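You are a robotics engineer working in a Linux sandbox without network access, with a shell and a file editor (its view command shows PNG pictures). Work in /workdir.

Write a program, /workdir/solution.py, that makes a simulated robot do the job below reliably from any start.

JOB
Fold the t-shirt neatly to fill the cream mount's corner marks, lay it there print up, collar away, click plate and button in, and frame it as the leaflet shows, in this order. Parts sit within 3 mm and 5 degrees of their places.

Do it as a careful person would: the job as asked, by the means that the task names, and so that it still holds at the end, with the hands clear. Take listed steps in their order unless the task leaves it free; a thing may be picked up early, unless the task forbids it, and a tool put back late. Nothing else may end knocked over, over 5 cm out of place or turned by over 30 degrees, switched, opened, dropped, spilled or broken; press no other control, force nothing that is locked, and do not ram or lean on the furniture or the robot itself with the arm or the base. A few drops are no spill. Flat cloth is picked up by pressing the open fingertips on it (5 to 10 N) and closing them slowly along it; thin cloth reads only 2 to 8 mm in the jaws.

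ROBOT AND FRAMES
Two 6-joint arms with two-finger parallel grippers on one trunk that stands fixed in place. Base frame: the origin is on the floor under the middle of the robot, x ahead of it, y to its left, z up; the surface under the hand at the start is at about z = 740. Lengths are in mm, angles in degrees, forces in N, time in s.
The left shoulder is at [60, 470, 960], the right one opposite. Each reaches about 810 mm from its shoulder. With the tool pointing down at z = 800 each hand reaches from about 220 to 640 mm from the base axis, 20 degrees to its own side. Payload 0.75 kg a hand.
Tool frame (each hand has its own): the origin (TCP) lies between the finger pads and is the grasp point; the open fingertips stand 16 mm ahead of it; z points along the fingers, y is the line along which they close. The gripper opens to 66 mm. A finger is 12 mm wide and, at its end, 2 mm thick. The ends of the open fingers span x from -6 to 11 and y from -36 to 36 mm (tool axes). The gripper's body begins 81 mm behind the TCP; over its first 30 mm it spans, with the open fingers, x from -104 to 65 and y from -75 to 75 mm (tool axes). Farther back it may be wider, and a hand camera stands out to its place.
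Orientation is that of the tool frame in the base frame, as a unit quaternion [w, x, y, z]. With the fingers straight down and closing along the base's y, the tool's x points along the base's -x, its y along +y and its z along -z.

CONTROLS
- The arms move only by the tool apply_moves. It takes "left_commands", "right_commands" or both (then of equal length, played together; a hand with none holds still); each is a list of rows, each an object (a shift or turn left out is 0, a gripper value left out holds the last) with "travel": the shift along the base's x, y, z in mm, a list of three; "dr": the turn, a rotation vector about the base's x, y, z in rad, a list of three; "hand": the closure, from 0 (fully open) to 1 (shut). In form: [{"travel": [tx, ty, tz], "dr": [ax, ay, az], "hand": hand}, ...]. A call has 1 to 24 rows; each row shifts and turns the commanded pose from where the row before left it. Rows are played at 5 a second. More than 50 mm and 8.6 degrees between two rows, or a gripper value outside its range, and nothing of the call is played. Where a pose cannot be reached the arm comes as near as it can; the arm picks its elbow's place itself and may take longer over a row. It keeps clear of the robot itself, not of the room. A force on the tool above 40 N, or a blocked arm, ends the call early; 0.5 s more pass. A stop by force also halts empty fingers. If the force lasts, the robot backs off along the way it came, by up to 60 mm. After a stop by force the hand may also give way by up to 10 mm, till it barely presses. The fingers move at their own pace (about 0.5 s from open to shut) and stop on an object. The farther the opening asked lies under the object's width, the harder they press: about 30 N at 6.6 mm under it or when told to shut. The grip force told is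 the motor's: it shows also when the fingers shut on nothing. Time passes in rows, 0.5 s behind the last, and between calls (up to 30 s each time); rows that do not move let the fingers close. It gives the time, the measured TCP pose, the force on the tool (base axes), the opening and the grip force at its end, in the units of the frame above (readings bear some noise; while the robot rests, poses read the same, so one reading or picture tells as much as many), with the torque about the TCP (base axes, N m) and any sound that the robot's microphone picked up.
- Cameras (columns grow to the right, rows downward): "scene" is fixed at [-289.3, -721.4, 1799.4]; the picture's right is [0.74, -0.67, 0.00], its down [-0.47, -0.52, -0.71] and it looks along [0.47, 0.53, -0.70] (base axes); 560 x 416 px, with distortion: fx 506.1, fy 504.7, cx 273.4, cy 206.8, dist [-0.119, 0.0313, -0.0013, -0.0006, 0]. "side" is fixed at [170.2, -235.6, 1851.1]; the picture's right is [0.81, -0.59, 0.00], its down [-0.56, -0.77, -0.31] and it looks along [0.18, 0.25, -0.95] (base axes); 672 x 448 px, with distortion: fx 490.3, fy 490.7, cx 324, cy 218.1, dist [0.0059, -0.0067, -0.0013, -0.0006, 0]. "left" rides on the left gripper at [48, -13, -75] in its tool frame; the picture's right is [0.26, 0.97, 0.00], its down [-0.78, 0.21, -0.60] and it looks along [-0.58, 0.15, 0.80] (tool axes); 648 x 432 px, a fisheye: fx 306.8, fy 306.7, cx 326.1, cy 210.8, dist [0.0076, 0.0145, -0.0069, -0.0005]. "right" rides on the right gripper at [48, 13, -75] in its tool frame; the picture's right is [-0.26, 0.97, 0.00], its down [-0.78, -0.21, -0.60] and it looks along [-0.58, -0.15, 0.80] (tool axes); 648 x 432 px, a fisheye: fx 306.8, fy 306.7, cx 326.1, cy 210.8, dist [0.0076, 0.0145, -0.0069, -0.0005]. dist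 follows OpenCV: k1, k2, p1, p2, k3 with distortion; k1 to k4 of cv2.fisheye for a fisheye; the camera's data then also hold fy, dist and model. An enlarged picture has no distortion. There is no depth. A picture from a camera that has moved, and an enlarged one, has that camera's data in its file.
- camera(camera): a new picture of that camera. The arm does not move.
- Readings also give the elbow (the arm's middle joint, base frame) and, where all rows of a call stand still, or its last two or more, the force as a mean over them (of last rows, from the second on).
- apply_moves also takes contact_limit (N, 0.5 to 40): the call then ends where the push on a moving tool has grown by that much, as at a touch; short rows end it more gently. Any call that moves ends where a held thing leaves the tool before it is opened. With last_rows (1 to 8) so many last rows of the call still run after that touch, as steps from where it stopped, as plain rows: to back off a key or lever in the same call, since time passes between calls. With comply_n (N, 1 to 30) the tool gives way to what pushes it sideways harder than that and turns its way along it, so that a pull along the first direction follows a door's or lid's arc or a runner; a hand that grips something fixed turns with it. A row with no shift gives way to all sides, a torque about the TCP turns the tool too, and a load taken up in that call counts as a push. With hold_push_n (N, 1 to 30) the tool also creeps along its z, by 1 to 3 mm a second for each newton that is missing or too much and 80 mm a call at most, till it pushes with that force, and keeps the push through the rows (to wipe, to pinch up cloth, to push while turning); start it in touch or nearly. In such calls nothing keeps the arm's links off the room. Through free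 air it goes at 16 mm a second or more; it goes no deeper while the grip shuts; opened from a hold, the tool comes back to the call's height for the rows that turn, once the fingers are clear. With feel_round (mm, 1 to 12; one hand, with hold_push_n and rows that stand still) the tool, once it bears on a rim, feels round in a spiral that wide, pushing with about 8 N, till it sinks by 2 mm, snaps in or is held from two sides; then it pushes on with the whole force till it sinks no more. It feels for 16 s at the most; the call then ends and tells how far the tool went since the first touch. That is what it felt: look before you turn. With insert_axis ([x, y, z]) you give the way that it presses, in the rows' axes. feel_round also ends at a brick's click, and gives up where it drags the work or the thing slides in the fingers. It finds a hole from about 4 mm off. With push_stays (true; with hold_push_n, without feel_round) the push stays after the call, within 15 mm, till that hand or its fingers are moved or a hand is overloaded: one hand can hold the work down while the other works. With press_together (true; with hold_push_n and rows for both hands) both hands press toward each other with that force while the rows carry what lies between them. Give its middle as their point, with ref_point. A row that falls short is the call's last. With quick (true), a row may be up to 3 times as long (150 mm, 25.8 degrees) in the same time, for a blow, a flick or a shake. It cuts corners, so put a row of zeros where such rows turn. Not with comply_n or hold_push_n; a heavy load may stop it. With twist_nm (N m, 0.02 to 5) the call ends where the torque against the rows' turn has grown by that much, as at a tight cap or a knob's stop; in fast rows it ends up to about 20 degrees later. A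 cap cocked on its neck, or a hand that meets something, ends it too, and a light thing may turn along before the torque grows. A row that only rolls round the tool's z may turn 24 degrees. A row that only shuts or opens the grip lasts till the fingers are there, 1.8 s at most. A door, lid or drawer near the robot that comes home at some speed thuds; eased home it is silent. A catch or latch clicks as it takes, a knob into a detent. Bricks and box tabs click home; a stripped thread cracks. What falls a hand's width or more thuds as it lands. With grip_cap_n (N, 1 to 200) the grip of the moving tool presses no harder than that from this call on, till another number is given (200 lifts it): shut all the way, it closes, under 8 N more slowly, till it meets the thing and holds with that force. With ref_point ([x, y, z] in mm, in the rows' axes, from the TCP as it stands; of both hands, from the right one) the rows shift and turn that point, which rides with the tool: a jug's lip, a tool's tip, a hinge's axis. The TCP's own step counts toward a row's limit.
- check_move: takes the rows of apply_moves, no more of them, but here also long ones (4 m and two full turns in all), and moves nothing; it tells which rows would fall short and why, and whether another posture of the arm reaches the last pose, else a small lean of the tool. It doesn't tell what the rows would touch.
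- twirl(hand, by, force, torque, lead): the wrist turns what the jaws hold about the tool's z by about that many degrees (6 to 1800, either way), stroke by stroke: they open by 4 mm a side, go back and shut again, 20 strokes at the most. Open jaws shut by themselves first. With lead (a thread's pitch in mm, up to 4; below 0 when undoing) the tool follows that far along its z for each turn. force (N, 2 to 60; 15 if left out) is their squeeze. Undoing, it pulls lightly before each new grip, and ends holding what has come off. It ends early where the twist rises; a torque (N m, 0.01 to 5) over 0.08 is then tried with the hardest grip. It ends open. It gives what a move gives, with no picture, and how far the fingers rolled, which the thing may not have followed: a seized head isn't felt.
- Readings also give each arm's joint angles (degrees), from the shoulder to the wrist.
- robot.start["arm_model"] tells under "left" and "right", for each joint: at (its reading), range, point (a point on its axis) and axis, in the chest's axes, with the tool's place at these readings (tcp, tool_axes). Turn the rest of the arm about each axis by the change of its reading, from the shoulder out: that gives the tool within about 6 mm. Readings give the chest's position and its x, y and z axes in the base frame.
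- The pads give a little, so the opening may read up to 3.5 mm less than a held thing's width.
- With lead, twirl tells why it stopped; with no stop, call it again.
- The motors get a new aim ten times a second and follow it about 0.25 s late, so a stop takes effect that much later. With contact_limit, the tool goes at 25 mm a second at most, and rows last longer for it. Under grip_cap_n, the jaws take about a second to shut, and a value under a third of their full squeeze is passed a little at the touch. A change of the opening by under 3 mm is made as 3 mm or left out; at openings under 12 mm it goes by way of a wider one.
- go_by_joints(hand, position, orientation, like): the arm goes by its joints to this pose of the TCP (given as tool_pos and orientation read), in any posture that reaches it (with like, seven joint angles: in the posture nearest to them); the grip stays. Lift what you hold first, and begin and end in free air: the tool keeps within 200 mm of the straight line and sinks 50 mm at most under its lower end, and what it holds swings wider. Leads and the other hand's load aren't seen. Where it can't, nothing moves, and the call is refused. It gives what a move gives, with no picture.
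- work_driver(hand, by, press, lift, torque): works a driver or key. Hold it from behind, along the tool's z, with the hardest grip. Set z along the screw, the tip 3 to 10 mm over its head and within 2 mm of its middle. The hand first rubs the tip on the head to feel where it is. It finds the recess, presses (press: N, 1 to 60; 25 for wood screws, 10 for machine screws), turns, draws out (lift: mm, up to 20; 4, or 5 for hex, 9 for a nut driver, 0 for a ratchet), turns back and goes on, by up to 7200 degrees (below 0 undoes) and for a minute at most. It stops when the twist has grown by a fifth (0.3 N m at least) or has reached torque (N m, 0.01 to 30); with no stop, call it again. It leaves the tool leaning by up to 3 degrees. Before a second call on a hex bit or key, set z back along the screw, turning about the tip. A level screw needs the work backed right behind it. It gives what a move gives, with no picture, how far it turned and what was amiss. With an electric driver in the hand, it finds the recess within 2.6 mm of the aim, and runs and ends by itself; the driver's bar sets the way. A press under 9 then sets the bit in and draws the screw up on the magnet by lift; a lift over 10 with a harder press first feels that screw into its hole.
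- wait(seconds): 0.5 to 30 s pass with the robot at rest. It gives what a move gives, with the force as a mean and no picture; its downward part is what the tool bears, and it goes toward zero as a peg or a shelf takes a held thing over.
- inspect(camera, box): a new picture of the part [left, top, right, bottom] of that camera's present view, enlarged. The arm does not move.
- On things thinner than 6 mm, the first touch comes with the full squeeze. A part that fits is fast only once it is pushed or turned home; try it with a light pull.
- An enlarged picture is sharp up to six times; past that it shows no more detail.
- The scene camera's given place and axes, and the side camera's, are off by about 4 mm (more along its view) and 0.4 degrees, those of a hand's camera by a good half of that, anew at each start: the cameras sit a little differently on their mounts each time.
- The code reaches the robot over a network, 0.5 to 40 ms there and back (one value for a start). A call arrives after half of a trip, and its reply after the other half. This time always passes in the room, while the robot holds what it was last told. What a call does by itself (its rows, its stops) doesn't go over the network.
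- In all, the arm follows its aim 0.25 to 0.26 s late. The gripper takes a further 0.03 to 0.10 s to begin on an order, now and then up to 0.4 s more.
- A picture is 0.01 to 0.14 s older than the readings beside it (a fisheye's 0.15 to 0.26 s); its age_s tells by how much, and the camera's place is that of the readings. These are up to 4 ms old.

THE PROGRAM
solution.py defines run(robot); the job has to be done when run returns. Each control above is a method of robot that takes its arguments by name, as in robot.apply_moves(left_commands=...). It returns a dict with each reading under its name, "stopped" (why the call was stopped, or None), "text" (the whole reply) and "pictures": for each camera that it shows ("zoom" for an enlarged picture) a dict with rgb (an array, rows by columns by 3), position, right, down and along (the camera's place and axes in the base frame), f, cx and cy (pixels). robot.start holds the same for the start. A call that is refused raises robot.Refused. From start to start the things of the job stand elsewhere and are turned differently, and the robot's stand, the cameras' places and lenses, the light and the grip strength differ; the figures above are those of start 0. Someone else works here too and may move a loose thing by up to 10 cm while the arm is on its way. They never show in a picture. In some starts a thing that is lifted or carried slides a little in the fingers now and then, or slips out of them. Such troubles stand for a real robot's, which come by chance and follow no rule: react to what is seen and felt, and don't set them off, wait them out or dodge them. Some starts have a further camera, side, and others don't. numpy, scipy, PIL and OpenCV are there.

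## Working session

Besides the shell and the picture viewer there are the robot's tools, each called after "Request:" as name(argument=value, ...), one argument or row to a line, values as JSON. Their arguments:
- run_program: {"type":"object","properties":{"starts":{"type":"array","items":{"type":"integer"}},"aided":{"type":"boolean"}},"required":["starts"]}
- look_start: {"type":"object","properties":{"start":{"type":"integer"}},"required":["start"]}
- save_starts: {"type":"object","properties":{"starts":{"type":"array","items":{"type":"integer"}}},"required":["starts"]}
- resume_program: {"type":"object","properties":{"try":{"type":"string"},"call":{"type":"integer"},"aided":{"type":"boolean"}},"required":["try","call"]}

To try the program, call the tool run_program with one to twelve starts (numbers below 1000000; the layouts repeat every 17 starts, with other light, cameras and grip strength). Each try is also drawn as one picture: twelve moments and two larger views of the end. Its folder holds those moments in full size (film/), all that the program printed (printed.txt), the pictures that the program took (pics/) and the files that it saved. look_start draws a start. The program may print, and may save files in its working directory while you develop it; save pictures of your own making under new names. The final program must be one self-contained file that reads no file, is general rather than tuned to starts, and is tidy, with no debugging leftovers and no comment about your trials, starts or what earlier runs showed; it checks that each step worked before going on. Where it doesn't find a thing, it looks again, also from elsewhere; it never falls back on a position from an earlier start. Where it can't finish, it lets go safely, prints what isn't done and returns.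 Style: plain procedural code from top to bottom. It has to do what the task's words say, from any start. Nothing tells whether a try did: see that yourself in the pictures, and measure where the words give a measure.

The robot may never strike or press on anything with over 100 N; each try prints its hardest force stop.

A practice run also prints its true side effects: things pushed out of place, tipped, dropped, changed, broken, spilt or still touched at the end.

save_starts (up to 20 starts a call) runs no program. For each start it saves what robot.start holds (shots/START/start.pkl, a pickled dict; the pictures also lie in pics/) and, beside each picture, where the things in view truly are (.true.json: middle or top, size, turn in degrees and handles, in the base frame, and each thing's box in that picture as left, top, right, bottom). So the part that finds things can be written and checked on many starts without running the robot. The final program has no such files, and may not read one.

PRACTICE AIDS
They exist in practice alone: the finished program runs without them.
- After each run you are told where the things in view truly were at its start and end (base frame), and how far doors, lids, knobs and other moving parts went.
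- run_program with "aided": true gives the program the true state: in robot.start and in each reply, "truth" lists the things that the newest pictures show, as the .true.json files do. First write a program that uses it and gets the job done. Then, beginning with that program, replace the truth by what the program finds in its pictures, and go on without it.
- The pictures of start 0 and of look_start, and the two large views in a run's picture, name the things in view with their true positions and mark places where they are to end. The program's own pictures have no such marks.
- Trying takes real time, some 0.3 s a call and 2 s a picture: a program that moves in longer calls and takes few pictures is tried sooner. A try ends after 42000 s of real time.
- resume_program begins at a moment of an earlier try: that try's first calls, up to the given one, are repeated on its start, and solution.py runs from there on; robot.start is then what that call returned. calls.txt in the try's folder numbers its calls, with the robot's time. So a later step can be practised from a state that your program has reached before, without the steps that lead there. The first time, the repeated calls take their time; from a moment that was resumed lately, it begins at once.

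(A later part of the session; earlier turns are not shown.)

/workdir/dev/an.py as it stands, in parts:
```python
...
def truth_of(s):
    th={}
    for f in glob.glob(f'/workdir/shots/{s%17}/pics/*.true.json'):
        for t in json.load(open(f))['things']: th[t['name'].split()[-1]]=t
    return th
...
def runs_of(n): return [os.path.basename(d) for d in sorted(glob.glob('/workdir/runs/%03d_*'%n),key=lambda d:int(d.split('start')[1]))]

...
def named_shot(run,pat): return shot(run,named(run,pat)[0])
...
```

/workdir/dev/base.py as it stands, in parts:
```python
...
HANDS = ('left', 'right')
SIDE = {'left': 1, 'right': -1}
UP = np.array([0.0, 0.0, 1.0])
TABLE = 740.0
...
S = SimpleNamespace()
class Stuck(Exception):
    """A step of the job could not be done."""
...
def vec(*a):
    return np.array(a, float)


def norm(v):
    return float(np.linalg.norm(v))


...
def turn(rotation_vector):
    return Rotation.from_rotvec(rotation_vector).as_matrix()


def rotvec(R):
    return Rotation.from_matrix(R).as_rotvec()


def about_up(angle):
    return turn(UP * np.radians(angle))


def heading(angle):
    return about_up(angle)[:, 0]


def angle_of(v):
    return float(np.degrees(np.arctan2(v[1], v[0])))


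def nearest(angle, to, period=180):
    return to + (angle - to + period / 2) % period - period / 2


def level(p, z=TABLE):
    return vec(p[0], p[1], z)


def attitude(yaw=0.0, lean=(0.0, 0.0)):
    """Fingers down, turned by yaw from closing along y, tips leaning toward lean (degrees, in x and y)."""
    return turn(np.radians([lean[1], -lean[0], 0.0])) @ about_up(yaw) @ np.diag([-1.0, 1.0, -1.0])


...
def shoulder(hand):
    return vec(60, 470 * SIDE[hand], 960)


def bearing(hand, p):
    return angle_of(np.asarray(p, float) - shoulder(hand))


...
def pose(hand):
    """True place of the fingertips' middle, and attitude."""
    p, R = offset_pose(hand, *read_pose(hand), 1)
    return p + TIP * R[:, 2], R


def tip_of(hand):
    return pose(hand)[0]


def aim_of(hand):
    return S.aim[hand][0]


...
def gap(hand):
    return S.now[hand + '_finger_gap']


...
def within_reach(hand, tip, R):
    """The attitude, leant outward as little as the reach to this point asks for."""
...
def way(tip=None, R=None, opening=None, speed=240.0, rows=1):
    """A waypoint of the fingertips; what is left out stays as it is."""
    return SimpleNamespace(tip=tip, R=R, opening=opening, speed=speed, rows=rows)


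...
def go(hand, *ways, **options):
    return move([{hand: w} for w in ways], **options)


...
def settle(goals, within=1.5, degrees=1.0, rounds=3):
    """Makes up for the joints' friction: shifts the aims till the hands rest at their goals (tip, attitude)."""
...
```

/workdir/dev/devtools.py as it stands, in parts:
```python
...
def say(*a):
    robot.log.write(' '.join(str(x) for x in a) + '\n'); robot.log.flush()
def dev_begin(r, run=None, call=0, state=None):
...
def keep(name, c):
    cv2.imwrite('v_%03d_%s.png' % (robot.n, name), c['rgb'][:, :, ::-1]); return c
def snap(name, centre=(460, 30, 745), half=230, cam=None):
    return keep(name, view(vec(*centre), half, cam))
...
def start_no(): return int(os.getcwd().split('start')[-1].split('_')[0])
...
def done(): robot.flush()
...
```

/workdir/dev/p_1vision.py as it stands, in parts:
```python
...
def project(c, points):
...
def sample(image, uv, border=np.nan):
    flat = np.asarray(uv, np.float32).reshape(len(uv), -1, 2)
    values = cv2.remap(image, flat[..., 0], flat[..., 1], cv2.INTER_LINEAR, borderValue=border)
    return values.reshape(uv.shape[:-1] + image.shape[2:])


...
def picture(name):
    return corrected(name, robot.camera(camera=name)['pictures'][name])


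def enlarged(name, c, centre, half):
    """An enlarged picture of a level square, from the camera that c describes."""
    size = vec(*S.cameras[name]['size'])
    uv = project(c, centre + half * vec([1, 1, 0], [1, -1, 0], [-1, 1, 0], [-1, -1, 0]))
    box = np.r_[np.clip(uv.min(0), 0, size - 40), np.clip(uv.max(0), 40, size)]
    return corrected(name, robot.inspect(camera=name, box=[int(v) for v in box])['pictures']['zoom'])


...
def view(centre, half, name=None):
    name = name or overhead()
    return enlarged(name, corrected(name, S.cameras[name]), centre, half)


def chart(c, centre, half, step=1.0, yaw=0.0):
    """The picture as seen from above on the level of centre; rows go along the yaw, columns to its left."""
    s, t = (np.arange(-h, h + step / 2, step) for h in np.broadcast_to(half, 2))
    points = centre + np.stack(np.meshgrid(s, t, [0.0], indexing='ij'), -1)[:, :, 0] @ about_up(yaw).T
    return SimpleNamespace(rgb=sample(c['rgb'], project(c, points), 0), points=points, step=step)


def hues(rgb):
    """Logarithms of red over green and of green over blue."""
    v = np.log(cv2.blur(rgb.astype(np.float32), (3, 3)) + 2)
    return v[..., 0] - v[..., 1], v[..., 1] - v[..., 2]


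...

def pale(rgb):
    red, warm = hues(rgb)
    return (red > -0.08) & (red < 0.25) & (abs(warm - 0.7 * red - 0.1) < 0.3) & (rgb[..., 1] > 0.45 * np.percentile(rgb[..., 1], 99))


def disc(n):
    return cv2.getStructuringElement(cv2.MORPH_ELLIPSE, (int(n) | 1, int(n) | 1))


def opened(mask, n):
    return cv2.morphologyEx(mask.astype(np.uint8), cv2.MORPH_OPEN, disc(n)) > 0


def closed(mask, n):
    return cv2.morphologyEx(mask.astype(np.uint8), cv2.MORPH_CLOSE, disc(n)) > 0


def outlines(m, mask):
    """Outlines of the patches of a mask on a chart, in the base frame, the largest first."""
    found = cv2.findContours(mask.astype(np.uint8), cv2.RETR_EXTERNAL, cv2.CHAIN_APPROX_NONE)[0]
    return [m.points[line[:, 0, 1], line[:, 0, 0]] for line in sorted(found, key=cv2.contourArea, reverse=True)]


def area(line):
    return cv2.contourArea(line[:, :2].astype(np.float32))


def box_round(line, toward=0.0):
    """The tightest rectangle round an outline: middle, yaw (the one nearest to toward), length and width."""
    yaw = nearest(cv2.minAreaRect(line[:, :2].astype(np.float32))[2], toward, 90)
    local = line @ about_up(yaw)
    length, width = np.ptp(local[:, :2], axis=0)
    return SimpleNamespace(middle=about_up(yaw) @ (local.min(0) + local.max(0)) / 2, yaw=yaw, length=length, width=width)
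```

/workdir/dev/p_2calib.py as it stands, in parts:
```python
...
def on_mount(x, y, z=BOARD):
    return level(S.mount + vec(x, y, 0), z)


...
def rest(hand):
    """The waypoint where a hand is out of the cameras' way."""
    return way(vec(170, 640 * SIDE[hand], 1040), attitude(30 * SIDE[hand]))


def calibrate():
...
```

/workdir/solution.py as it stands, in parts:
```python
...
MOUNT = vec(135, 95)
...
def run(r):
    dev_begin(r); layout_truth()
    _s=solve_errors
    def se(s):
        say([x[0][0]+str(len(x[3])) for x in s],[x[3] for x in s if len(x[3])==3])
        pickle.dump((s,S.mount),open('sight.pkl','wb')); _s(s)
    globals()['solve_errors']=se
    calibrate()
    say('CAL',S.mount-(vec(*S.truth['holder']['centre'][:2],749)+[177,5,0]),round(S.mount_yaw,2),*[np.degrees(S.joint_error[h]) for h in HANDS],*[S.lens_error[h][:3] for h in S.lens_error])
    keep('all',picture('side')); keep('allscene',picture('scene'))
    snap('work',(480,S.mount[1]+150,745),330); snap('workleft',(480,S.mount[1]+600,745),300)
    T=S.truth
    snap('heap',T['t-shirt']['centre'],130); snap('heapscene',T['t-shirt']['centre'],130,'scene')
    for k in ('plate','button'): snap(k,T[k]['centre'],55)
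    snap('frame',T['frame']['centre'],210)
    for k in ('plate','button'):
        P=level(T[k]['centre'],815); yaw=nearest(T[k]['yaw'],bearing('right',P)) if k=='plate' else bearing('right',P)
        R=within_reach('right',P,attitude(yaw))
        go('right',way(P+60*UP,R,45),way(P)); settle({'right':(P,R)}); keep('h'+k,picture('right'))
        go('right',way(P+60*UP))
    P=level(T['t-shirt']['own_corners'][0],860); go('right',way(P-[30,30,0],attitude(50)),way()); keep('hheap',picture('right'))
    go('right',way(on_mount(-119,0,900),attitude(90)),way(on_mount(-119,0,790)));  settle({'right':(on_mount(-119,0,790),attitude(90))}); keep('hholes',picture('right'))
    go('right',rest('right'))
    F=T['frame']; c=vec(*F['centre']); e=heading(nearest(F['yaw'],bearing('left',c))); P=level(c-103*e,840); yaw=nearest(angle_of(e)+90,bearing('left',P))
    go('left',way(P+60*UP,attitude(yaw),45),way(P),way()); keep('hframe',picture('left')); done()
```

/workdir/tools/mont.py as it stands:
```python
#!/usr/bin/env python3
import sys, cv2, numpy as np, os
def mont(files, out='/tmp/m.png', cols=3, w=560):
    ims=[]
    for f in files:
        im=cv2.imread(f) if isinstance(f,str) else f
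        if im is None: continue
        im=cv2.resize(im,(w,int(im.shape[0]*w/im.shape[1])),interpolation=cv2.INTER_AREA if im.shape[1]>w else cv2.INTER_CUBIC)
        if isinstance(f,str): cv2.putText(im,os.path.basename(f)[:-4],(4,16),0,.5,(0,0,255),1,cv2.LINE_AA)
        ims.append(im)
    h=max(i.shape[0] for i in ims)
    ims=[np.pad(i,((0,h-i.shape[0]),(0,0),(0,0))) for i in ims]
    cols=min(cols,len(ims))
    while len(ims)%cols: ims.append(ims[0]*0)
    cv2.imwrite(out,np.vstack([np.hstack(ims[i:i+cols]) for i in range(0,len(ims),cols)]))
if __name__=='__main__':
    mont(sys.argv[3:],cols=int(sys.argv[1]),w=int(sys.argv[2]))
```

View /tmp/m.png

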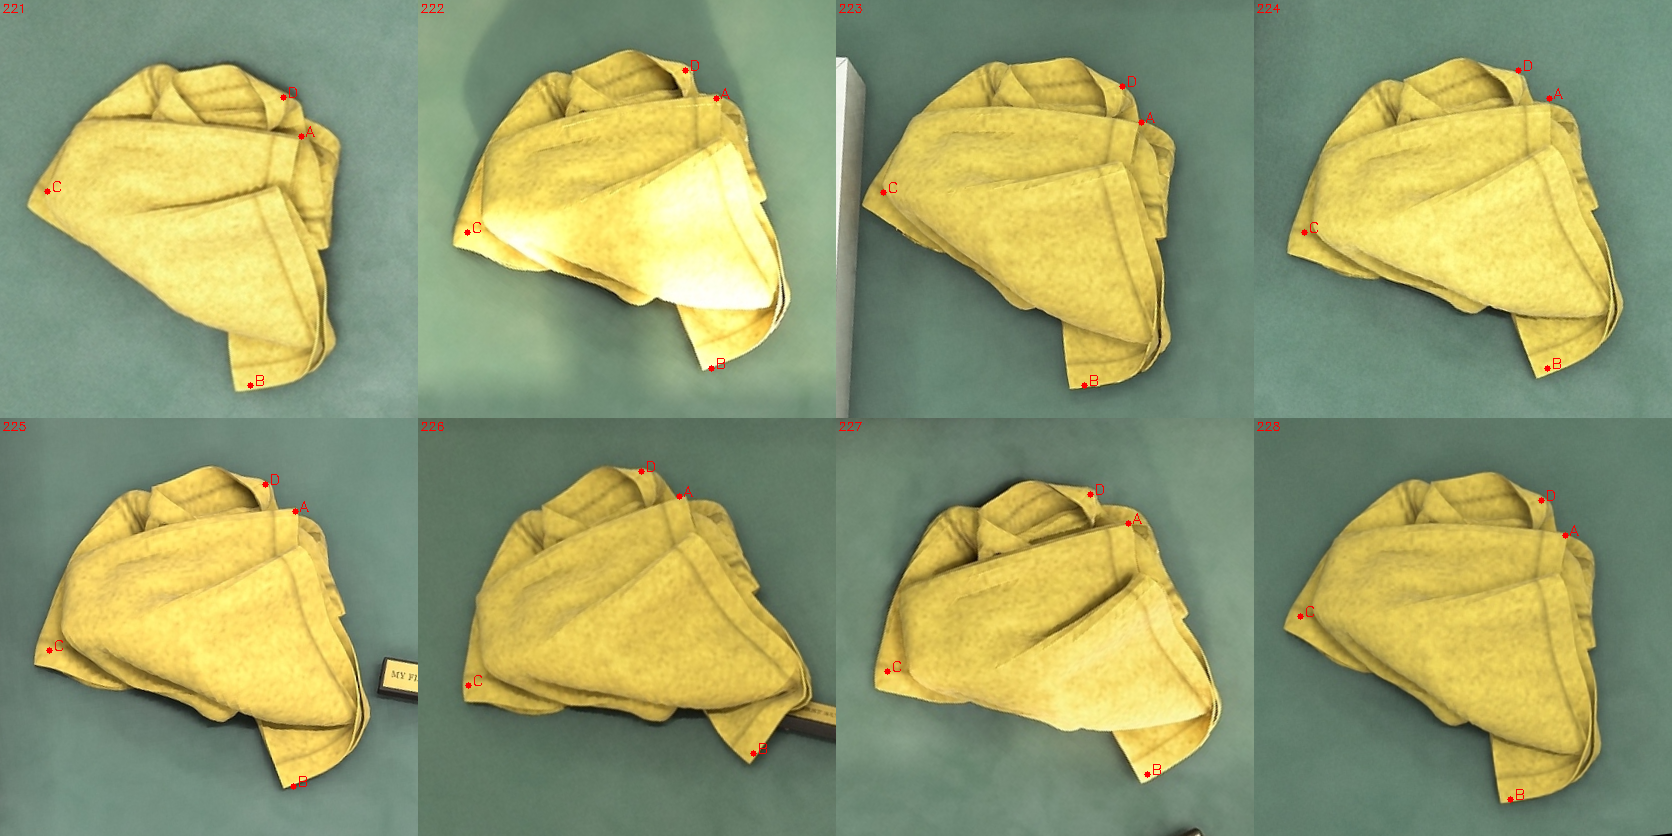

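```bash
cd /workdir; python3 - <<'E'
s=open('dev/p_1vision.py').read()
s=s.replace('''def pale(rgb):''','''def green(rgb):
    red, warm = hues(rgb)
    return (warm - red > 0.19) & (red < -0.04)


def blue(rgb):
    return (hues(rgb)[1] < -0.1) & (rgb[..., 2] > 40)


def white(rgb):
    red, warm = hues(rgb)
    return (abs(warm - red) < 0.19) & (abs(red) < 0.12) & (rgb[..., 1] > 70)


def pale(rgb):''')
s=s.replace("cv2.RETR_EXTERNAL","cv2.RETR_LIST")
s+='''

def off_box(half):
    return lambda q: (abs(q[:, :2]) - half).max(1)


def fit_solid(views, distance, height, top, R, spreads, scale):
    """Pose of an upright prism whose silhouette fits the outlines seen from each eye, and the outlines' misses.

    distance tells how far points lie outside its cross-section; spreads, how far off the first guess may be.
    """
    def misses(x):
        Q, found = turn(x[3:]) @ R, []
        for eye, line in views:
            start, rays = (eye - top - x[:3]) @ Q, (line - eye) @ Q
            found.append(np.min([distance(start - rays * (start[2] + depth) / rays[:, 2:])
                                 for depth in np.linspace(0, height, 7 if height else 1)], 0))
        return np.concatenate(found)

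    x = np.zeros(6)
    for tolerance in (4 * scale, scale):
        x = least_squares(lambda y: np.r_[misses(y), scale * y / spreads], x, loss='cauchy', f_scale=tolerance, x_scale=spreads).x
    return top + x[:3], turn(x[3:]) @ R, misses(x)
'''
open('dev/p_1vision.py','w').write(s)
E
cat > dev/p_3things.py <<'E'


# ---------------------------------------------------------------- finding things

FRAME, FRAME_WALL, FRAME_HEIGHT = vec(150.5, 110.5), 13.6, 48.0
LABEL, BUTTON_RADIUS, PART_HEIGHT, PEG = vec(30, 8), 12.0, 10.0, 7.0
PART_TOP = TABLE + PEG + PART_HEIGHT


def spot_frame(c, centre, half):
    """Middle of the frame's top and the heading of its long walls, or None."""
    top, foot = (chart(c, level(centre, z), half, 4.0) for z in (TABLE + FRAME_HEIGHT - 3, TABLE + 3))
    seen = (top.rgb.any(-1) & foot.rgb.any(-1)).astype(np.float32)
    walls = (white(top.rgb) & white(foot.rgb)).astype(np.float32)
    grid = np.stack(np.meshgrid(*2 * [np.arange(-200, 201, 4.0)], [0.0], indexing='ij'), -1).reshape(-1, 3)
    best = (0.5, None)
    for yaw in range(-90, 90, 3):
        off = off_box(FRAME)(grid @ about_up(yaw)).reshape(101, 101) + FRAME_WALL / 2
        on, beside = (cv2.filter2D(walls, -1, band / band.sum(), borderType=cv2.BORDER_CONSTANT)
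                      for band in (abs(off) < 6, abs(abs(off) - 14) < 5))
        score = on - beside
        if score.max() > best[0]:
            best = score.max(), (level(top.points[np.unravel_index(score.argmax(), score.shape)], TABLE + FRAME_HEIGHT), yaw)
    return best[1]


def sight_frame(pictures, top, R, spreads):
    """The frame's pose, refined on its outline against the table, or None."""
    views = []
    for c in pictures:
        m = chart(c, level(top, top[2] - 24), FRAME + 50, 0.8, angle_of(R[:, 0]))
        clear = cv2.erode((m.rgb.max(-1) > 60).astype(np.uint8), disc(7))
        table = closed(opened(green(m.rgb), 3), 3)
        edge = cv2.morphologyEx(table.astype(np.uint8), cv2.MORPH_GRADIENT, np.ones((2, 2)))
        views.append((c['position'], m.points[edge * clear > 0][::4]))
    return views


def spot_button(c, centre, half, step=1.0):
    """Outline of the blue button, or None."""
    m = chart(c, centre, half, step)
    lines = [line for line in outlines(m, closed(blue(m.rgb), 3 / step)) if 300 < area(line) < 1000]
    return min(lines, key=lambda line: norm(line.mean(0) - centre), default=None)


def spot_label(c, centre, half, step=1.0):
    """Outline of the plate's bright label within its dark rim, or None."""
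    m = chart(c, centre, half, step)
    red = m.rgb[..., 0]
    bright = (red > 0.6 * cv2.dilate(red, disc(8 / step))) & (red > 60) & ~green(m.rgb)
    best = (1.0, None)
    for line in outlines(m, bright):
        if 450 < area(line) < 1150:
            box = box_round(line)
            width, length = sorted((box.length, box.width))
            misfit = max(abs(length - 2 * LABEL[0]) / 7, abs(width - 14) / 6, 4 * (1 - area(line) / length / width))
            best = min(best, (misfit, line), key=lambda each: each[0])
    return best[1]


def long_way(line):
    box = box_round(line)
    return box.middle, box.yaw + 90 * (box.width > box.length)


def sight_label(c, line):
    """Middle and axes of the label whose outline this is."""
    middle, yaw = long_way(line)
    fits = [fit_solid([(c['position'], line[::3])], off_box(LABEL), 0, middle, about_up(yaw) @ turn([roll, 0, 0]),
                      vec(5, 5, 5, 0.4, 0.1, 0.2), 0.2) for roll in (-0.5, 0, 0.5)]
    return min(fits, key=lambda fit: abs(fit[2]).mean())


def reading_way(c, top, R):
    """Above zero if the label's words run along the first axis: the first word is the short one."""
    s, t = np.arange(-26, 26.1, 0.25), np.arange(-2.5, 2.6, 0.25)
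    patch = sample(c['rgb'][..., 0].astype(np.float32), project(c, top + s[:, None, None] * R[:, 0] + t[:, None] * R[:, 1]), 0)
    ink = 1 - patch.mean(1) / np.percentile(patch, 90)
    return ink
E
cat > /tmp/t.py <<'E'
exec(open('/workdir/dev/an.py').read())
import time
inks=[]
for run in runs_of(30):
    s=int(run.split('start')[1]); T=truth_of(s); out=[s]
    for nm in ('all','allscene'):
        c=named_shot(run,nm); t=time.time(); f=spot_frame(c,on_mount(0,550),(330,420))
        out+=['F',None if f is None else ((f[0]-T['frame']['centre'])[:2].round().tolist(),round(nearest(f[1]-T['frame']['yaw']-90,0)))]
    c=named_shot(run,'work')
    l=spot_button(c,on_mount(-40,100,755),(200,330)); out+=['B',None if l is None else (l.mean(0)-T['button']['centre'])[:2].round().tolist()]
    l=spot_label(c,on_mount(-40,100,757),(200,330)); out+=['P',None if l is None else ((long_way(l)[0]-T['plate']['centre'])[:2].round().tolist(),round(nearest(long_way(l)[1]-T['plate']['yaw'],0)))]
    for nm in ('plate','hplate'):
        c=named_shot(run,nm); l=spot_label(c,level(T['plate']['centre'],757),45,0.3)
        if l is not None:
            b=box_round(l); p,R,m=sight_label(c,l); out+=[nm,np.array([b.length,b.width]),p-level(T['plate']['centre'],757),np.degrees(R[:2,2]).round(),abs(m).mean().round(2)]
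            if nm=='hplate':
                if R[:,0]@heading(T['plate']['yaw'])<0: R=R@about_up(180)
                inks.append(reading_way(c,p,R))
    print(*out)
print(time.time()-t)
im=np.repeat(np.clip(255-np.array(inks)*900,0,255).astype(np.uint8),20,0); cv2.imwrite('/tmp/m.png',cv2.resize(im,None,fx=4,fy=1,interpolation=cv2.INTER_NEAREST))
E
python3 /tmp/t.py
```

```text
221 F ([-1.0, 2.0], -1) F ([15.0, 42.0], -1) B [0.0, 1.0] P None plate [16.3 59.8] [ 0.6  0.8 -2.2] [-1. -2.] 0.07 hplate [16.5 60.6] [-1.1  0.5 -0.8] [-1. -2.] 0.09
222 F ([5.0, 3.0], -1) F ([5.0, -5.0], -1) B [4.0, 2.0] P ([3.0, 0.0], 1) plate [16.1 60. ] [ 3.5 -1.  -3.9] [ 1. -0.] 0.08 hplate [16.7 61.4] [ 5.8 -0.2  1.8] [ 0. -0.] 0.09
223 F ([2.0, 3.0], 0) F ([2.0, 3.0], 0) B [1.0, 2.0] P ([0.0, 1.0], 0) plate [16.1 60. ] [ 0.   0.4 -2.7] [ 2. -3.] 0.06 hplate [16.7 61.1] [ 0.5 -0.1  2.5] [-1.  1.] 0.07
224 F ([-0.0, 4.0], 1) F ([-4.0, 4.0], 1) B [-1.0, 3.0] P None plate [16.2 60.7] [-0.7 -0.  -3.7] [-22.  21.] 0.07 hplate [16.7 59.9] [-1.8 -0.8  2.7] [0. 4.] 0.07
225 F ([5.0, 3.0], -2) F ([1.0, -5.0], -2) B [2.0, 1.0] P ([3.0, 1.0], 1) plate [16.1 60. ] [ 3.4 -0.7 -3.3] [ 2. -1.] 0.08 hplate [16.3 60.3] [ 2.  -0.3 -0.5] [ 2. -0.] 0.08
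226 F ([5.0, -0.0], 1) F ([5.0, -8.0], 1) B [-3.0, -2.0] P None
227 F ([1.0, -2.0], 0) F ([5.0, 6.0], 0) B [2.0, 1.0] P ([2.0, -0.0], -1) plate [16. 60.] [ 1.6 -0.8 -4.3] [-2. -2.] 0.07 hplate [16.4 60.3] [ 1.  -1.7 -0.4] [0. 0.] 0.08
228 F ([4.0, 2.0], 1) F ([4.0, -6.0], 1) B [2.0, 1.0] P ([2.0, 1.0], 0) plate [16.1 60.1] [ 2.  -0.3 -2.9] [ 2. -2.] 0.07 hplate [16.4 60.4] [ 1.8 -0.4  0.4] [0. 0.] 0.08
229 F ([7.0, -2.0], 1) F ([-1.0, -6.0], 1) B [5.0, 1.0] P None
230 F ([2.0, -2.0], -1) F ([-2.0, 2.0], -1) B [-1.0, -2.0] P ([0.0, -3.0], 0) plate [60.1 16.2] [  3.7  -3.5 -12.6] [-1. -1.] 0.08 hplate [60.2 16.4] [ 0.3 -4.6 -0.3] [ 0. -1.] 0.09
233 F ([-2.0, -1.0], -1) F ([6.0, -5.0], -1) B [3.0, 1.0] P ([3.0, 0.0], -1) plate [60.  16.1] [ 2.4  0.  -4. ] [-0. -3.] 0.08 hplate [61.4 16.5] [4.2 1.2 1. ] [-1.  0.] 0.09
235 F ([1.0, -1.0], 2) F ([1.0, -1.0], 2) B [-0.0, -1.0] P ([-0.0, -1.0], 0) plate [16.2 60.2] [-0.2 -1.5 -0.6] [ 4. -2.] 0.07 hplate [16.6 60.9] [-0.  -1.9  1.8] [0. 1.] 0.07
0.5056912899017334
```

View /tmp/m.png

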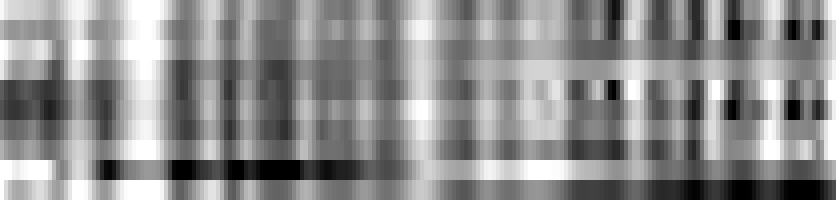

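```bash
cd /workdir; python3 - <<'E'
s=open('dev/p_1vision.py').read()
a=s.index('def fit_solid')
s=s[:a]+'''def fit_solid(views, distance, height, top, R, spreads, scale):
    """Pose of an upright prism whose silhouette fits the outlines seen from each eye, and the outlines' misses.

    distance tells how far points lie outside its cross-section; spreads, how far off the first guess may be.
    """
    eyes = np.vstack([np.broadcast_to(eye, line.shape) for eye, line in views])
    rays = np.vstack([line for _, line in views]) - eyes

    def misses(x, use):
        Q = turn(x[3:]) @ R
        start, ahead = (eyes[use] - top - x[:3]) @ Q, rays[use] @ Q
        return np.min([distance(start - ahead * (start[:, 2:] + depth) / ahead[:, 2:])
                       for depth in np.linspace(0, height, 7 if height else 1)], 0)

    x, every = np.zeros(6), slice(None)
    for tolerance in (4 * scale, 2 * scale, scale):
        near = abs(misses(x, every)) < 5 * tolerance
        x = least_squares(lambda y: np.r_[misses(y, near), scale * y / spreads], x, loss='cauchy', f_scale=tolerance,
                          x_scale=spreads, ftol=1e-4).x
    return SimpleNamespace(top=top + x[:3], R=turn(x[3:]) @ R, misses=abs(misses(x, every)))
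'''
open('dev/p_1vision.py','w').write(s)
E
cat > dev/p_3things.py <<'E'


# ---------------------------------------------------------------- finding things

FRAME, FRAME_WALL, FRAME_HEIGHT = vec(150.5, 110.5), 13.6, 48.0
FRAME_TOP = TABLE + FRAME_HEIGHT
LABEL, BUTTON_RADIUS, PART_HEIGHT, PEG = vec(30.2, 8.2), 12.0, 10.0, 7.0
PART_TOP = TABLE + PEG + PART_HEIGHT
LYING, HELD = vec(8, 8, 0.1, 0.001, 0.001, 0.05), vec(8, 8, 8, 0.05, 0.05, 0.05)


def measure_table():
    """Finds the table's near and left edges, and how far it is free behind the place where the shirt will lie."""
    charts = [chart(picture(name), on_mount(0, 400, TABLE), (400, 600), 3.0) for name in S.cameras if name not in HANDS]
    x, y = charts[0].points[:, 0, 0], charts[0].points[0, :, 1]
    table = np.any([green(m.rgb) for m in charts], 0)
    beside = (y > S.mount[1] + 125) & (y < S.mount[1] + 450)
    S.near = x[(x < S.mount[0] - MOUNT[0]) & (table[:, beside].mean(1) < 0.4)].max(initial=x[0])
    ahead = (x > S.near + 10) & (x < S.mount[0] + 60)
    S.left = y[(y > S.mount[1] + 450) & (table[ahead].mean(0) > 0.4)].max(initial=S.mount[1] + 450)
    taken = np.all([white(m.rgb) for m in charts], 0)
    S.far = x[(x > S.mount[0] + 100) & (taken[:, beside].mean(1) > 0.12)].min(initial=x[-1])


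def spot_frame(c, centre, half):
    """Rough pose of the frame as it lies on the table, or None."""
    top, foot = (chart(c, level(centre, z), half, 4.0) for z in (FRAME_TOP - 3, TABLE + 3))
    walls = (white(top.rgb) & white(foot.rgb)).astype(np.float32)
    grid = np.stack(np.meshgrid(*2 * [np.arange(-200, 201, 4.0)], [0.0], indexing='ij'), -1).reshape(-1, 3)
    best, found = 0.3, None
    for yaw in range(-90, 90, 3):
        off = off_box(FRAME)(grid @ about_up(yaw)).reshape(101, 101) + FRAME_WALL / 2
        on, beside = (cv2.filter2D(walls, -1, band / band.sum(), borderType=cv2.BORDER_CONSTANT)
                      for band in (abs(off) < 6, abs(abs(off) - 14) < 5))
        score = on - beside
        if score.max() > best:
            best = score.max()
            found = SimpleNamespace(top=level(top.points[np.unravel_index(score.argmax(), score.shape)], FRAME_TOP), R=about_up(yaw))
    return found


def sight_frame(pictures, guess, spreads):
    """The frame's pose, refined on its outline against the table, or None."""
    views = []
    for c in pictures:
        m = chart(c, guess.top - 24 * UP, FRAME + 45, 0.7, angle_of(guess.R[:, 0]))
        lit = cv2.erode((m.rgb.max(-1) > 45).astype(np.uint8), disc(7))
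        table = closed(opened(green(m.rgb), 3), 3)
        edge = table ^ np.roll(table, 1, 0) | table ^ np.roll(table, 1, 1)
        views.append((c['position'], m.points[edge & (lit > 0)][::4]))
    fit = fit_solid(views, off_box(FRAME), FRAME_HEIGHT, guess.top, guess.R, spreads, 0.5)
    return fit if (fit.misses < 1.2).sum() > 110 * len(views) else None


def find_frame():
    for name in 2 * sorted(set(S.cameras) - set(HANDS), reverse=True):
        guess = spot_frame(picture(name), on_mount(0, 400), (260, 560))
        found = guess and sight_frame([view(guess.top, 220, name)], guess, LYING)
        if found:
            return found
    raise Stuck('the frame was not found')


def spot_button(c, centre, half, step=1.0):
    """Outline of the blue button, or None."""
    m = chart(c, centre, half, step)
    lines = [line for line in outlines(m, closed(blue(m.rgb), 3 / step)) if 300 < area(line) < 1000]
    return min(lines, key=lambda line: norm(line.mean(0) - centre), default=None)


def spot_label(c, centre, half, step=1.0):
    """Outline of the plate's bright label within its dark rim, or None."""
    m = chart(c, centre, half, step)
    red = m.rgb[..., 0]
    brightest, coloured = cv2.dilate(red, disc(8 / step)), ~green(m.rgb) & (red > 60)
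    for share in (0.6, 0.75, 0.85):
        for line in outlines(m, coloured & (red > share * brightest)):
            if 450 < area(line) < 1150:
                box = box_round(line)
                width, length = sorted((box.length, box.width))
                if abs(length - 2 * LABEL[0]) < 6 and 9 < width < 19 and area(line) > 0.8 * length * width:
                    return line
    return None


def long_way(line):
    box = box_round(line)
    return box.middle, box.yaw + 90 * (box.width > box.length)


def sight_plate(c, line):
    """Pose of the plate's top from its label's outline, its first axis the way that the words run."""
    middle, yaw = long_way(line)
    fit = min((fit_solid([(c['position'], line[::3])], off_box(LABEL), 0, middle, about_up(yaw) @ turn([roll, 0, 0]),
                         vec(5, 5, 5, 0.4, 0.1, 0.2), 0.2) for roll in (-0.5, 0, 0.5)),
              key=lambda each: np.minimum(each.misses, 0.5).mean())
    s, t = np.arange(-21, 21.1, 0.25), np.arange(-1.5, 1.6, 0.25)
    shade = sample(c['rgb'][..., 0].astype(np.float32),
                   project(c, fit.top + s[:, None, None] * fit.R[:, 0] + t[:, None] * fit.R[:, 1]), 0).mean(1)
    first_gap, last_gap = (shade[abs(s - at) < 0.9].mean() / shade[abs(abs(s - at) - 2.8) < 1.3].mean() for at in (-17, 17))
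    if last_gap > first_gap:
        fit.R = fit.R @ about_up(180)
    fit.sure = abs(first_gap - last_gap)
    return fit


def fit_button(c, line, R, spreads):
    return fit_solid([(c['position'], line[::3])], lambda q: np.hypot(q[:, 0], q[:, 1]) - BUTTON_RADIUS, PART_HEIGHT - 1,
                     box_round(line).middle + 4 * R[:, 2], R, spreads, 0.3)


def find_holes(c, places):
    """The peg holes near where they are expected, or None."""
    holes = []
    for place in places:
        m = chart(c, place, 11, 0.2)
        red = m.rgb[..., 0]
        dots = [line.mean(0) for line in outlines(m, red < 0.55 * np.percentile(red, 70))
                if 9 < area(line) < 30 and np.ptp(line, axis=0).max() < 7]
        if not dots:
            return None
        holes.append(min(dots, key=lambda dot: norm(dot - place)))
    return np.array(holes)
E
cat > /tmp/t.py <<'E'
exec(open('/workdir/dev/an.py').read())
import time
for run in runs_of(30):
    s=int(run.split('start')[1]); T=truth_of(s); out=[s]
    cs={'side':named_shot(run,'all'),'scene':named_shot(run,'allscene')}; picture=lambda n:cs[n]
    measure_table(); out+=[vec(S.near-S.mount[0],S.left-S.mount[1],S.far-S.near).round()]
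    t=time.time(); f=spot_frame(cs['side'],on_mount(0,400),(260,560)); f=sight_frame([named_shot(run,'frame')],f,LYING)
    out+=['F',None if f is None else ((f.top-T['frame']['centre'])[:2],round(nearest(angle_of(f.R[:,0])-T['frame']['yaw']-90,0),1),(f.misses<1.2).sum(),np.median(f.misses[f.misses<3]).round(2)),round(time.time()-t,1)]
    c=named_shot(run,'work')
    l=spot_label(c,on_mount(-40,100,757),(200,330)); out+=['P',None if l is None else ((long_way(l)[0]-T['plate']['centre'])[:2].round().tolist(),round(nearest(long_way(l)[1]-T['plate']['yaw'],0)))]
    c=named_shot(run,'hplate'); l=spot_label(c,level(T['plate']['centre'],757),45,0.3)
    if l is not None:
        f=sight_plate(c,l); out+=[round(nearest(angle_of(f.R[:,0])-T['plate']['yaw'],0,360),1),round(f.sure,2)]
    h=find_holes(named_shot(run,'hholes'),[on_mount(-119,20),on_mount(-119,-20)]); out+=[None if h is None else (h-S.mount)[:,:2].ravel()]
    print(*out)
E
python3 /tmp/t.py
```

```text
221 [-253.  856.  489.] F (array([ 1.7, -2.9]), 0.2, np.int64(354), np.float64(0.22)) 0.7 P ([0.0, 1.0], 0) 0.3 0.22 [-119.    20.9 -119.   -19.1]
222 [-244. 1000.  447.] F (array([2.2, 0.4]), -0.1, np.int64(364), np.float64(0.19)) 0.6 P ([3.0, 0.0], 1) 0.2 0.2 [-118.3   21.2 -118.3  -18.9]
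223 [-334. 1000.  507.] F (array([2.7, 3.3]), -0.1, np.int64(381), np.float64(0.12)) 0.6 P ([0.0, 1.0], 0) -0.3 0.25 [-118.4   20.8 -118.6  -19.8]
224 [-289. 1000.  513.] F (array([-2.4,  2.4]), -0.2, np.int64(388), np.float64(0.18)) 0.6 P ([-0.0, 1.0], 0) 0.4 0.28 [-118.    20.1 -118.4  -20.2]
225 [-241.  796.  402.] F (array([-0.9, -0.3]), -0.1, np.int64(373), np.float64(0.2)) 0.6 P ([3.0, 1.0], 1) 0.5 0.32 [-119.8   19.8 -119.7  -20.1]
226 [-238. 1000.  387.] F (array([ 4.9, -0.4]), 0.2, np.int64(411), np.float64(0.27)) 0.5 P None [-118.7   19.6 -118.8  -20.5]
227 [-244.  934.  399.] F (array([ 2.4, -1. ]), 0.2, np.int64(255), np.float64(0.16)) 0.5 P ([2.0, -0.0], -1) -0.4 0.27 [-118.3   19.8 -118.4  -20.5]
228 [-277. 1000.  522.] F (array([2.9, 1.1]), 0.3, np.int64(383), np.float64(0.23)) 0.6 P ([2.0, 1.0], 0) 0.2 0.28 [-119.3   18.1 -119.5  -21.8]
229 [-295. 1000.  462.] F (array([ 6.3, -0.4]), -0.4, np.int64(368), np.float64(0.27)) 0.6 P None [-119.7   20.5 -119.8  -19.8]
230 [-244. 1000.  468.] F (array([ 2.7, -2. ]), -0.1, np.int64(393), np.float64(0.21)) 0.6 P ([0.0, -3.0], 0) 0.4 0.25 [-119.2   19.8 -119.4  -20.3]
233 [-241.  796.  438.] F (array([ 4.8, -1.4]), -0.3, np.int64(327), np.float64(0.18)) 0.6 P ([3.0, 0.0], -1) -0.0 0.28 [-118.7   18.6 -119.   -21. ]
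235 [-244.  931.  432.] F (array([ 0.6, -2.3]), 0.1, np.int64(391), np.float64(0.17)) 0.6 P ([-0.0, -1.0], 0) 0.4 0.26 [-119.7   19.1 -119.8  -20.9]
```

```bash
cd /workdir; python3 - <<'E'
s=open('dev/p_3things.py').read()
a=s.index('def measure_table'); b=s.index('def spot_frame')
s=s[:a]+'''def measure_table():
    """Finds the table's near and left edges, and how far it is free behind the place where the shirt will lie."""
    table, taken = [], []
    for name in set(S.cameras) - set(HANDS):
        m = chart(picture(name), on_mount(0, 400, TABLE), (400, 600), 3.0)
        red, warm = hues(m.rgb)
        beside = abs(m.points[0, :, 1] - S.mount[1] - 290) < 165
        greenness = warm - red
        usual = np.median(greenness[:, beside][green(m.rgb)[:, beside]])
        table.append(np.where(m.rgb.any(-1), green(m.rgb) & (greenness > 0.75 * usual), np.nan))
        taken.append(white(m.rgb))
    x, y, table = m.points[:, 0, 0], m.points[0, :, 1], np.nan_to_num(np.fmin.reduce(table))
    S.near = x[(x < S.mount[0] - MOUNT[0]) & (table[:, beside].mean(1) < 0.4)].max(initial=x[0])
    ahead = (x > S.near + 10) & (x < S.mount[0] + 60)
    bare = np.convolve(table[ahead].mean(0), np.ones(30), 'same') < 3
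    S.left = y[(y > S.mount[1] + 600) & bare].min(initial=y[-1]) - 40
    S.far = x[(x > S.mount[0] + 100) & (np.all(taken, 0)[:, beside].mean(1) > 0.12)].min(initial=x[-1])


'''+s[b:]
open('dev/p_3things.py','w').write(s)
E
cat > /tmp/t2.py <<'E'
exec(open('/workdir/dev/an.py').read())
for run in runs_of(30):
    s=int(run.split('start')[1]); T=truth_of(s); out=[s]
    cs={'side':named_shot(run,'all'),'scene':named_shot(run,'allscene')}; picture=lambda n:cs[n]
    measure_table(); out+=[vec(S.near-S.mount[0],S.left-S.mount[1],S.far-S.near).round()]
    del S.cameras['side']; measure_table(); out+=[vec(S.near-S.mount[0],S.left-S.mount[1],S.far-S.near).round()]
    print(*out)
E
python3 /tmp/t2.py
```

```text
221 [-139.  756.  375.] [-139.  819.  375.]
222 [-235.  795.  438.] [-235.  792.  438.]
223 [-238.  735.  411.] [-238.  738.  411.]
224 [-238.  792.  462.] [-241.  795.  465.]
225 [-235.  795.  396.] [-235.  798.  384.]
226 [-238.  786.  387.] [-238.  786.  384.]
227 [-214.  744.  369.] [-214.  747.  369.]
228 [-238.  795.  483.] [-238.  855.  483.]
229 [-241.  798.  408.] [-241.  798.  402.]
230 [-238.  786.  462.] [-238.  795.  459.]
233 [-229.  669.  426.] [-229.  783.  426.]
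235 [-235.  780.  423.] [-238.  786.  426.]
```

```bash
cd /workdir; python3 - <<'E'
s=open('dev/p_3things.py').read()
a=s.index('def measure_table'); b=s.index('def spot_frame')
open('dev/p_3things.py','w').write(s[:a]+s[b:])
E
cat > dev/p_4parts.py <<'E'


# ---------------------------------------------------------------- plate and button

HOLES = {'plate': [(-119, 20), (-119, -20)], 'button': [(119, 0)]}
WIDTH = {'plate': 20.0, 'button': 24.0}
SPOT = {'plate': spot_label, 'button': spot_button}


def hold_of(hand, thing):
    """A thing's pose as it rides with the hand."""
    tip, R = pose(hand)
    return SimpleNamespace(top=(thing.top - tip) @ R, R=R.T @ thing.R)


def bring(hold, top, R):
    """Fingertips and attitude that give the held thing this pose."""
    Q = R @ hold.R.T
    return top - Q @ hold.top, Q


def carried(hand, hold):
    tip, R = pose(hand)
    return SimpleNamespace(top=tip + R @ hold.top, R=R @ hold.R)


def swing_to(hand, tip, R, opening=None):
    """Goes to a pose, turning the wrist the way round that its range allows."""
    start, Q = S.aim[hand]
    first, last = (nearest(angle_of(-each[:, 0]), bearing(hand, p), 360) for p, each in ((start, Q), (tip, R)))
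    halfway = [way((start + tip) / 2, attitude((first + last) / 2), opening)] if abs(last - first) > 120 else []
    return go(hand, *halfway, way(tip, R, opening))


def look_for(name):
    """Outline of a part on or round the mount, seen by the fixed cameras, or None."""
    for camera in sorted(set(S.cameras) - set(HANDS), reverse=True):
        for centre in (on_mount(-40, 200, PART_TOP), on_mount(-40, -130, PART_TOP), on_mount(-40, 500, PART_TOP)):
            line = SPOT[name](view(centre, 220, camera), centre, (200, 220))
            if line is not None:
                return line
    return None


def sight_part(name, near, R):
    """Pose of a part that lies about there, seen closely by the right hand's camera, or None."""
    c = picture('right')
    line = SPOT[name](c, near, 130, 0.6)
    if line is None:
        return None
    near = box_round(line).middle
    c = keep(name, enlarged('right', c, near, 42))
    line = SPOT[name](c, near, 42, 0.25)
    if line is None:
        return None
    return sight_plate(c, line) if name == 'plate' else fit_button(c, line, R, vec(5, 5, 0.5, 0.001, 0.001, 0.001))


def grip_attitude(name, top, yaw):
    if name == 'plate':
        return within_reach('right', top, attitude(nearest(yaw, bearing('right', top))))
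    outward = bearing('right', top)
    return within_reach('right', top, attitude(outward, 10 * heading(outward)))


def take_part(name):
    """Picks a part up with the right hand. Gives its pose in the hand."""
    for _ in range(4):
        line = look_for(name)
        if line is None:
            break
        top, yaw = long_way(line)
        for _ in range(3):
            over = top
            swing_to('right', top + 60 * UP, grip_attitude(name, top, yaw), 40)
            go('right', way())
            part = sight_part(name, top, np.eye(3))
            if part is None:
                break
            top, yaw = part.top, angle_of(part.R[:, 0])
            if norm((top - over)[:2]) < 25:
                break
        if part is not None:
            say('part', name, part.top, np.degrees(part.R[:2, 2]), round(yaw, 1), getattr(part, 'sure', None))
            R = grip_attitude(name, top, yaw)
            go('right', way(top + 8 * UP, R, WIDTH[name] + 16))
            settle({'right': (top + 8 * UP, R)})
            go('right', way(aim_of('right') - 15 * UP, speed=60), way())
            go('right', way(opening=0))
            hold = hold_of('right', part)
            go('right', way(aim_of('right') + 30 * UP, speed=100), way())
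            if abs(gap('right') - WIDTH[name] + 1) < 4:
                return hold
            go('right', way(aim_of('right') - 28 * UP, speed=100), way(opening=45), way(aim_of('right') + 60 * UP))
        go('right', way(level(aim_of('right'), 900)), rest('right'), way())
    raise Stuck('the %s could not be picked up' % name)


def sight_held(name, hold):
    """The part's pose in the hand, measured anew, or None."""
    guess = carried('right', hold)
    part = sight_part(name, guess.top, guess.R)
    if part is None or norm(part.top - guess.top) > 15:
        return None
    new = hold_of('right', part)
    say('held', name, hold.top, new.top, np.degrees(rotvec(new.R @ hold.R.T)), np.median(part.misses).round(2))
    return new


def park_part(name, place):
    hold = take_part(name)
    hold = sight_held(name, hold) or hold
    yaw = nearest(-90, angle_of(carried('right', hold).R[:, 0])) if name == 'plate' else angle_of(carried('right', hold).R[:, 0]) - bearing('right', tip_of('right')) + bearing('right', place)
    tip, R = bring(hold, level(place, PART_TOP), about_up(yaw))
    go('right', way(level(aim_of('right'), 835)))
    swing_to('right', level(tip, 835), R)
    go('right', way(tip + 10 * UP))
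    settle({'right': (tip + 10 * UP, R)}, within=3)
    go('right', way(aim_of('right') - 13 * UP, speed=35), way(rows=3), way(opening=WIDTH[name] + 16, rows=2), way(), way(level(tip, 850)))


def insert_part(name):
    hold = take_part(name)
    holes = np.array([on_mount(*each) for each in HOLES[name]])
    place = holes.mean(0)
    yaw = -90 if name == 'plate' else angle_of(carried('right', hold).R[:, 0]) - bearing('right', tip_of('right')) + bearing('right', place)
    tip, R = bring(hold, place + (PEG + PART_HEIGHT + 3) * UP, about_up(yaw))
    aside = level(-R[:, 0], 0) * (55 if name == 'plate' else 35) + 14 * UP
    go('right', way(level(aim_of('right'), 835)))
    swing_to('right', level(tip + aside, 835), R)
    go('right', way(tip + aside), way())
    hold = sight_held(name, hold) or hold
    c = keep('holes', picture('right'))
    seen = find_holes(c, holes)
    say('holes', None if seen is None else (seen - holes)[:, :2])
    holes = holes if seen is None else seen
    if name == 'plate':
        yaw = angle_of(holes[1] - holes[0])
    tip, R = bring(hold, holes.mean(0) + (PEG + PART_HEIGHT + 3) * UP, about_up(yaw))
    go('right', way(tip + 10 * UP, R), way(tip, speed=60))
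    settle({'right': (tip, R)}, within=0.7, degrees=0.6, rounds=5)
    say('over', carried('right', hold).top - holes.mean(0), np.degrees(rotvec(pose('right')[1] @ R.T)))
    go('right', way(rows=4), hold_push_n=4)
    say('touch', carried('right', hold).top - holes.mean(0))
    go('right', way(rows=3), hold_push_n=25, feel_round=3, insert_axis=[0, 0, -1])
    say('pushed', carried('right', hold).top - holes.mean(0))
    go('right', way(opening=WIDTH[name] + 10), way(), way(aim_of('right') + 50 * UP))
E
cat > dev/p_5frame.py <<'E'


# ---------------------------------------------------------------- the frame

def frame_grip(hand, frame):
    """The middle of the long wall that this hand reaches best, and the way from the frame's middle to it."""
    sides = [sign * frame.R[:, 1] for sign in (1, -1)]
    out = min(sides, key=lambda side: abs(norm((frame.top + FRAME[1] * side - shoulder(hand))[:2]) - 380))
    return frame.top + (FRAME[1] - FRAME_WALL / 2) * out - 22 * UP, out


def take_frame(hand):
    """Grips the frame by a long wall. Gives its pose in the hand, its second axis toward that wall."""
    frame = find_frame()
    for _ in range(4):
        tip, out = frame_grip(hand, frame)
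        R = attitude(nearest(angle_of(out) + 90, bearing(hand, tip)))
        go(hand, way(level(aim_of(hand), max(aim_of(hand)[2], 870))))
        swing_to(hand, tip + 70 * UP, R, 50)
        before, frame = frame, find_frame()
        if norm(frame_grip(hand, frame)[0] - tip) > 8:
            continue
        go(hand, way(tip + 35 * UP))
        settle({hand: (tip + 35 * UP, R)}, within=3, degrees=1.5)
        if go(hand, way(aim_of(hand) - 35 * UP, speed=100), way(), way(opening=0, rows=3), way()) and abs(gap(hand) - FRAME_WALL) < 4:
            frame = sight_frame([keep('gripped', view(frame.top, 220))], frame, LYING) or frame
            say('frame', frame.top, frame.top - before.top, angle_of(frame.R[:, 0]), angle_of(before.R[:, 0]))
            if frame.R[:, 1] @ out < 0:
                frame.R = frame.R @ about_up(180)
            return hold_of(hand, frame)
        go(hand, way(opening=50), way(tip + 90 * UP))
        frame = find_frame()
    raise Stuck('the frame could not be gripped')


def carry_frame(hand, hold, middle, lift):
    """Carries the held frame to above a place, its long walls along x and the held one on the hand's own side."""
    now = carried(hand, hold)
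    first = angle_of(now.R[:, 0])
    last = nearest(90 - 90 * SIDE[hand], first, 360)
    ways = [way(*bring(hold, now.top + lift * UP, now.R), speed=120)]
    for s in np.linspace(0, 1, 2 + int(abs(last - first) / 15))[1:]:
        ways.append(way(*bring(hold, level(now.top + s * (middle - now.top), FRAME_TOP + lift), about_up(first + s * (last - first))), speed=150))
    return go(hand, *ways, way()), about_up(last)


def shift_frame(middle, lift=80):
    hold = take_frame('left')
    ok, R = carry_frame('left', hold, middle, lift)
    say('air', (lambda f: f and (f.top - carried('left', hold).top, np.degrees(f.R[:2, 2])))(sight_frame([keep('air', view(carried('left', hold).top, 220, n)) for n in ('side', 'scene')], carried('left', hold), HELD)))
    tip, Q = bring(hold, level(middle, FRAME_TOP), R)
    go('left', way(tip + 15 * UP, Q, speed=150), way(tip - 2 * UP, speed=50), way(), way(opening=40, rows=2), way(), way(tip + 110 * UP))


def place_frame():
    hold = take_frame('right')
    ok, R = carry_frame('right', hold, S.mount, 50)
    for lift in (35, 35):
        tip, Q = bring(hold, on_mount(0, 0, FRAME_TOP + lift), R)
        go('right', way(tip, Q))
        settle({'right': (tip, Q)}, within=1, degrees=0.4)
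        f = sight_frame([keep('air', view(carried('right', hold).top, 200, n)) for n in ('side', 'scene')], carried('right', hold), HELD)
        if f:
            say('air', f.top - S.mount, f.top - carried('right', hold).top, np.degrees(rotvec(f.R @ R.T)))
            hold = hold_of('right', f)
    tip, Q = bring(hold, on_mount(0, 0, FRAME_TOP + 14), R)
    go('right', way(tip, Q, speed=80))
    settle({'right': (tip, Q)}, within=0.7, degrees=0.3, rounds=5)
    say('over', carried('right', hold).top - S.mount, np.degrees(rotvec(carried('right', hold).R @ R.T)))
    go('right', way(rows=6), hold_push_n=3)
    say('down', carried('right', hold).top - S.mount, np.degrees(rotvec(carried('right', hold).R @ R.T)))
    f = sight_frame([keep('down', view(carried('right', hold).top, 200, n)) for n in ('side', 'scene')], carried('right', hold), HELD)
    if f: say('seen', f.top - S.mount, np.degrees(rotvec(f.R @ R.T)))
    go('right', way(opening=30, rows=2), way(), way(aim_of('right') + 100 * UP))
E
cat > /tmp/e.py <<'E'
def run(r):
    dev_begin(r); calibrate(); L=start_no()%17
    try:
        if L in (4,8,14):
            place_frame(); go('right',rest('right'),way())
            f=sight_frame([keep('end', view(S.mount, 200, n)) for n in ('side', 'scene')], SimpleNamespace(top=on_mount(0,0,FRAME_TOP),R=np.eye(3)), HELD)
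            if f: say('end', f.top - S.mount, np.degrees(rotvec(f.R)))
        else:
            for n in ('side','scene'): snap('b'+n,level(S.truth['button']['centre'] if 'button' in S.truth else S.mount,755),40,n)
            if L!=5: park_part('plate',on_mount(-20,-175)); go('right',rest('right'),way())
            insert_part('button'); go('right',rest('right'),way())
            if L!=5: insert_part('plate'); go('right',rest('right'),way())
            snap('end',S.mount,200)
            shift_frame(vec(S.mount[0],S.mount[1]+700,0)); go('left',rest('left'),way()); f=find_frame(); say('end',f.top-S.mount,angle_of(f.R[:,0]))
    except Stuck as e: say('STUCK',e)
    done()
E
tools/b < /tmp/e.py
```

```text
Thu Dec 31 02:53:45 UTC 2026
```

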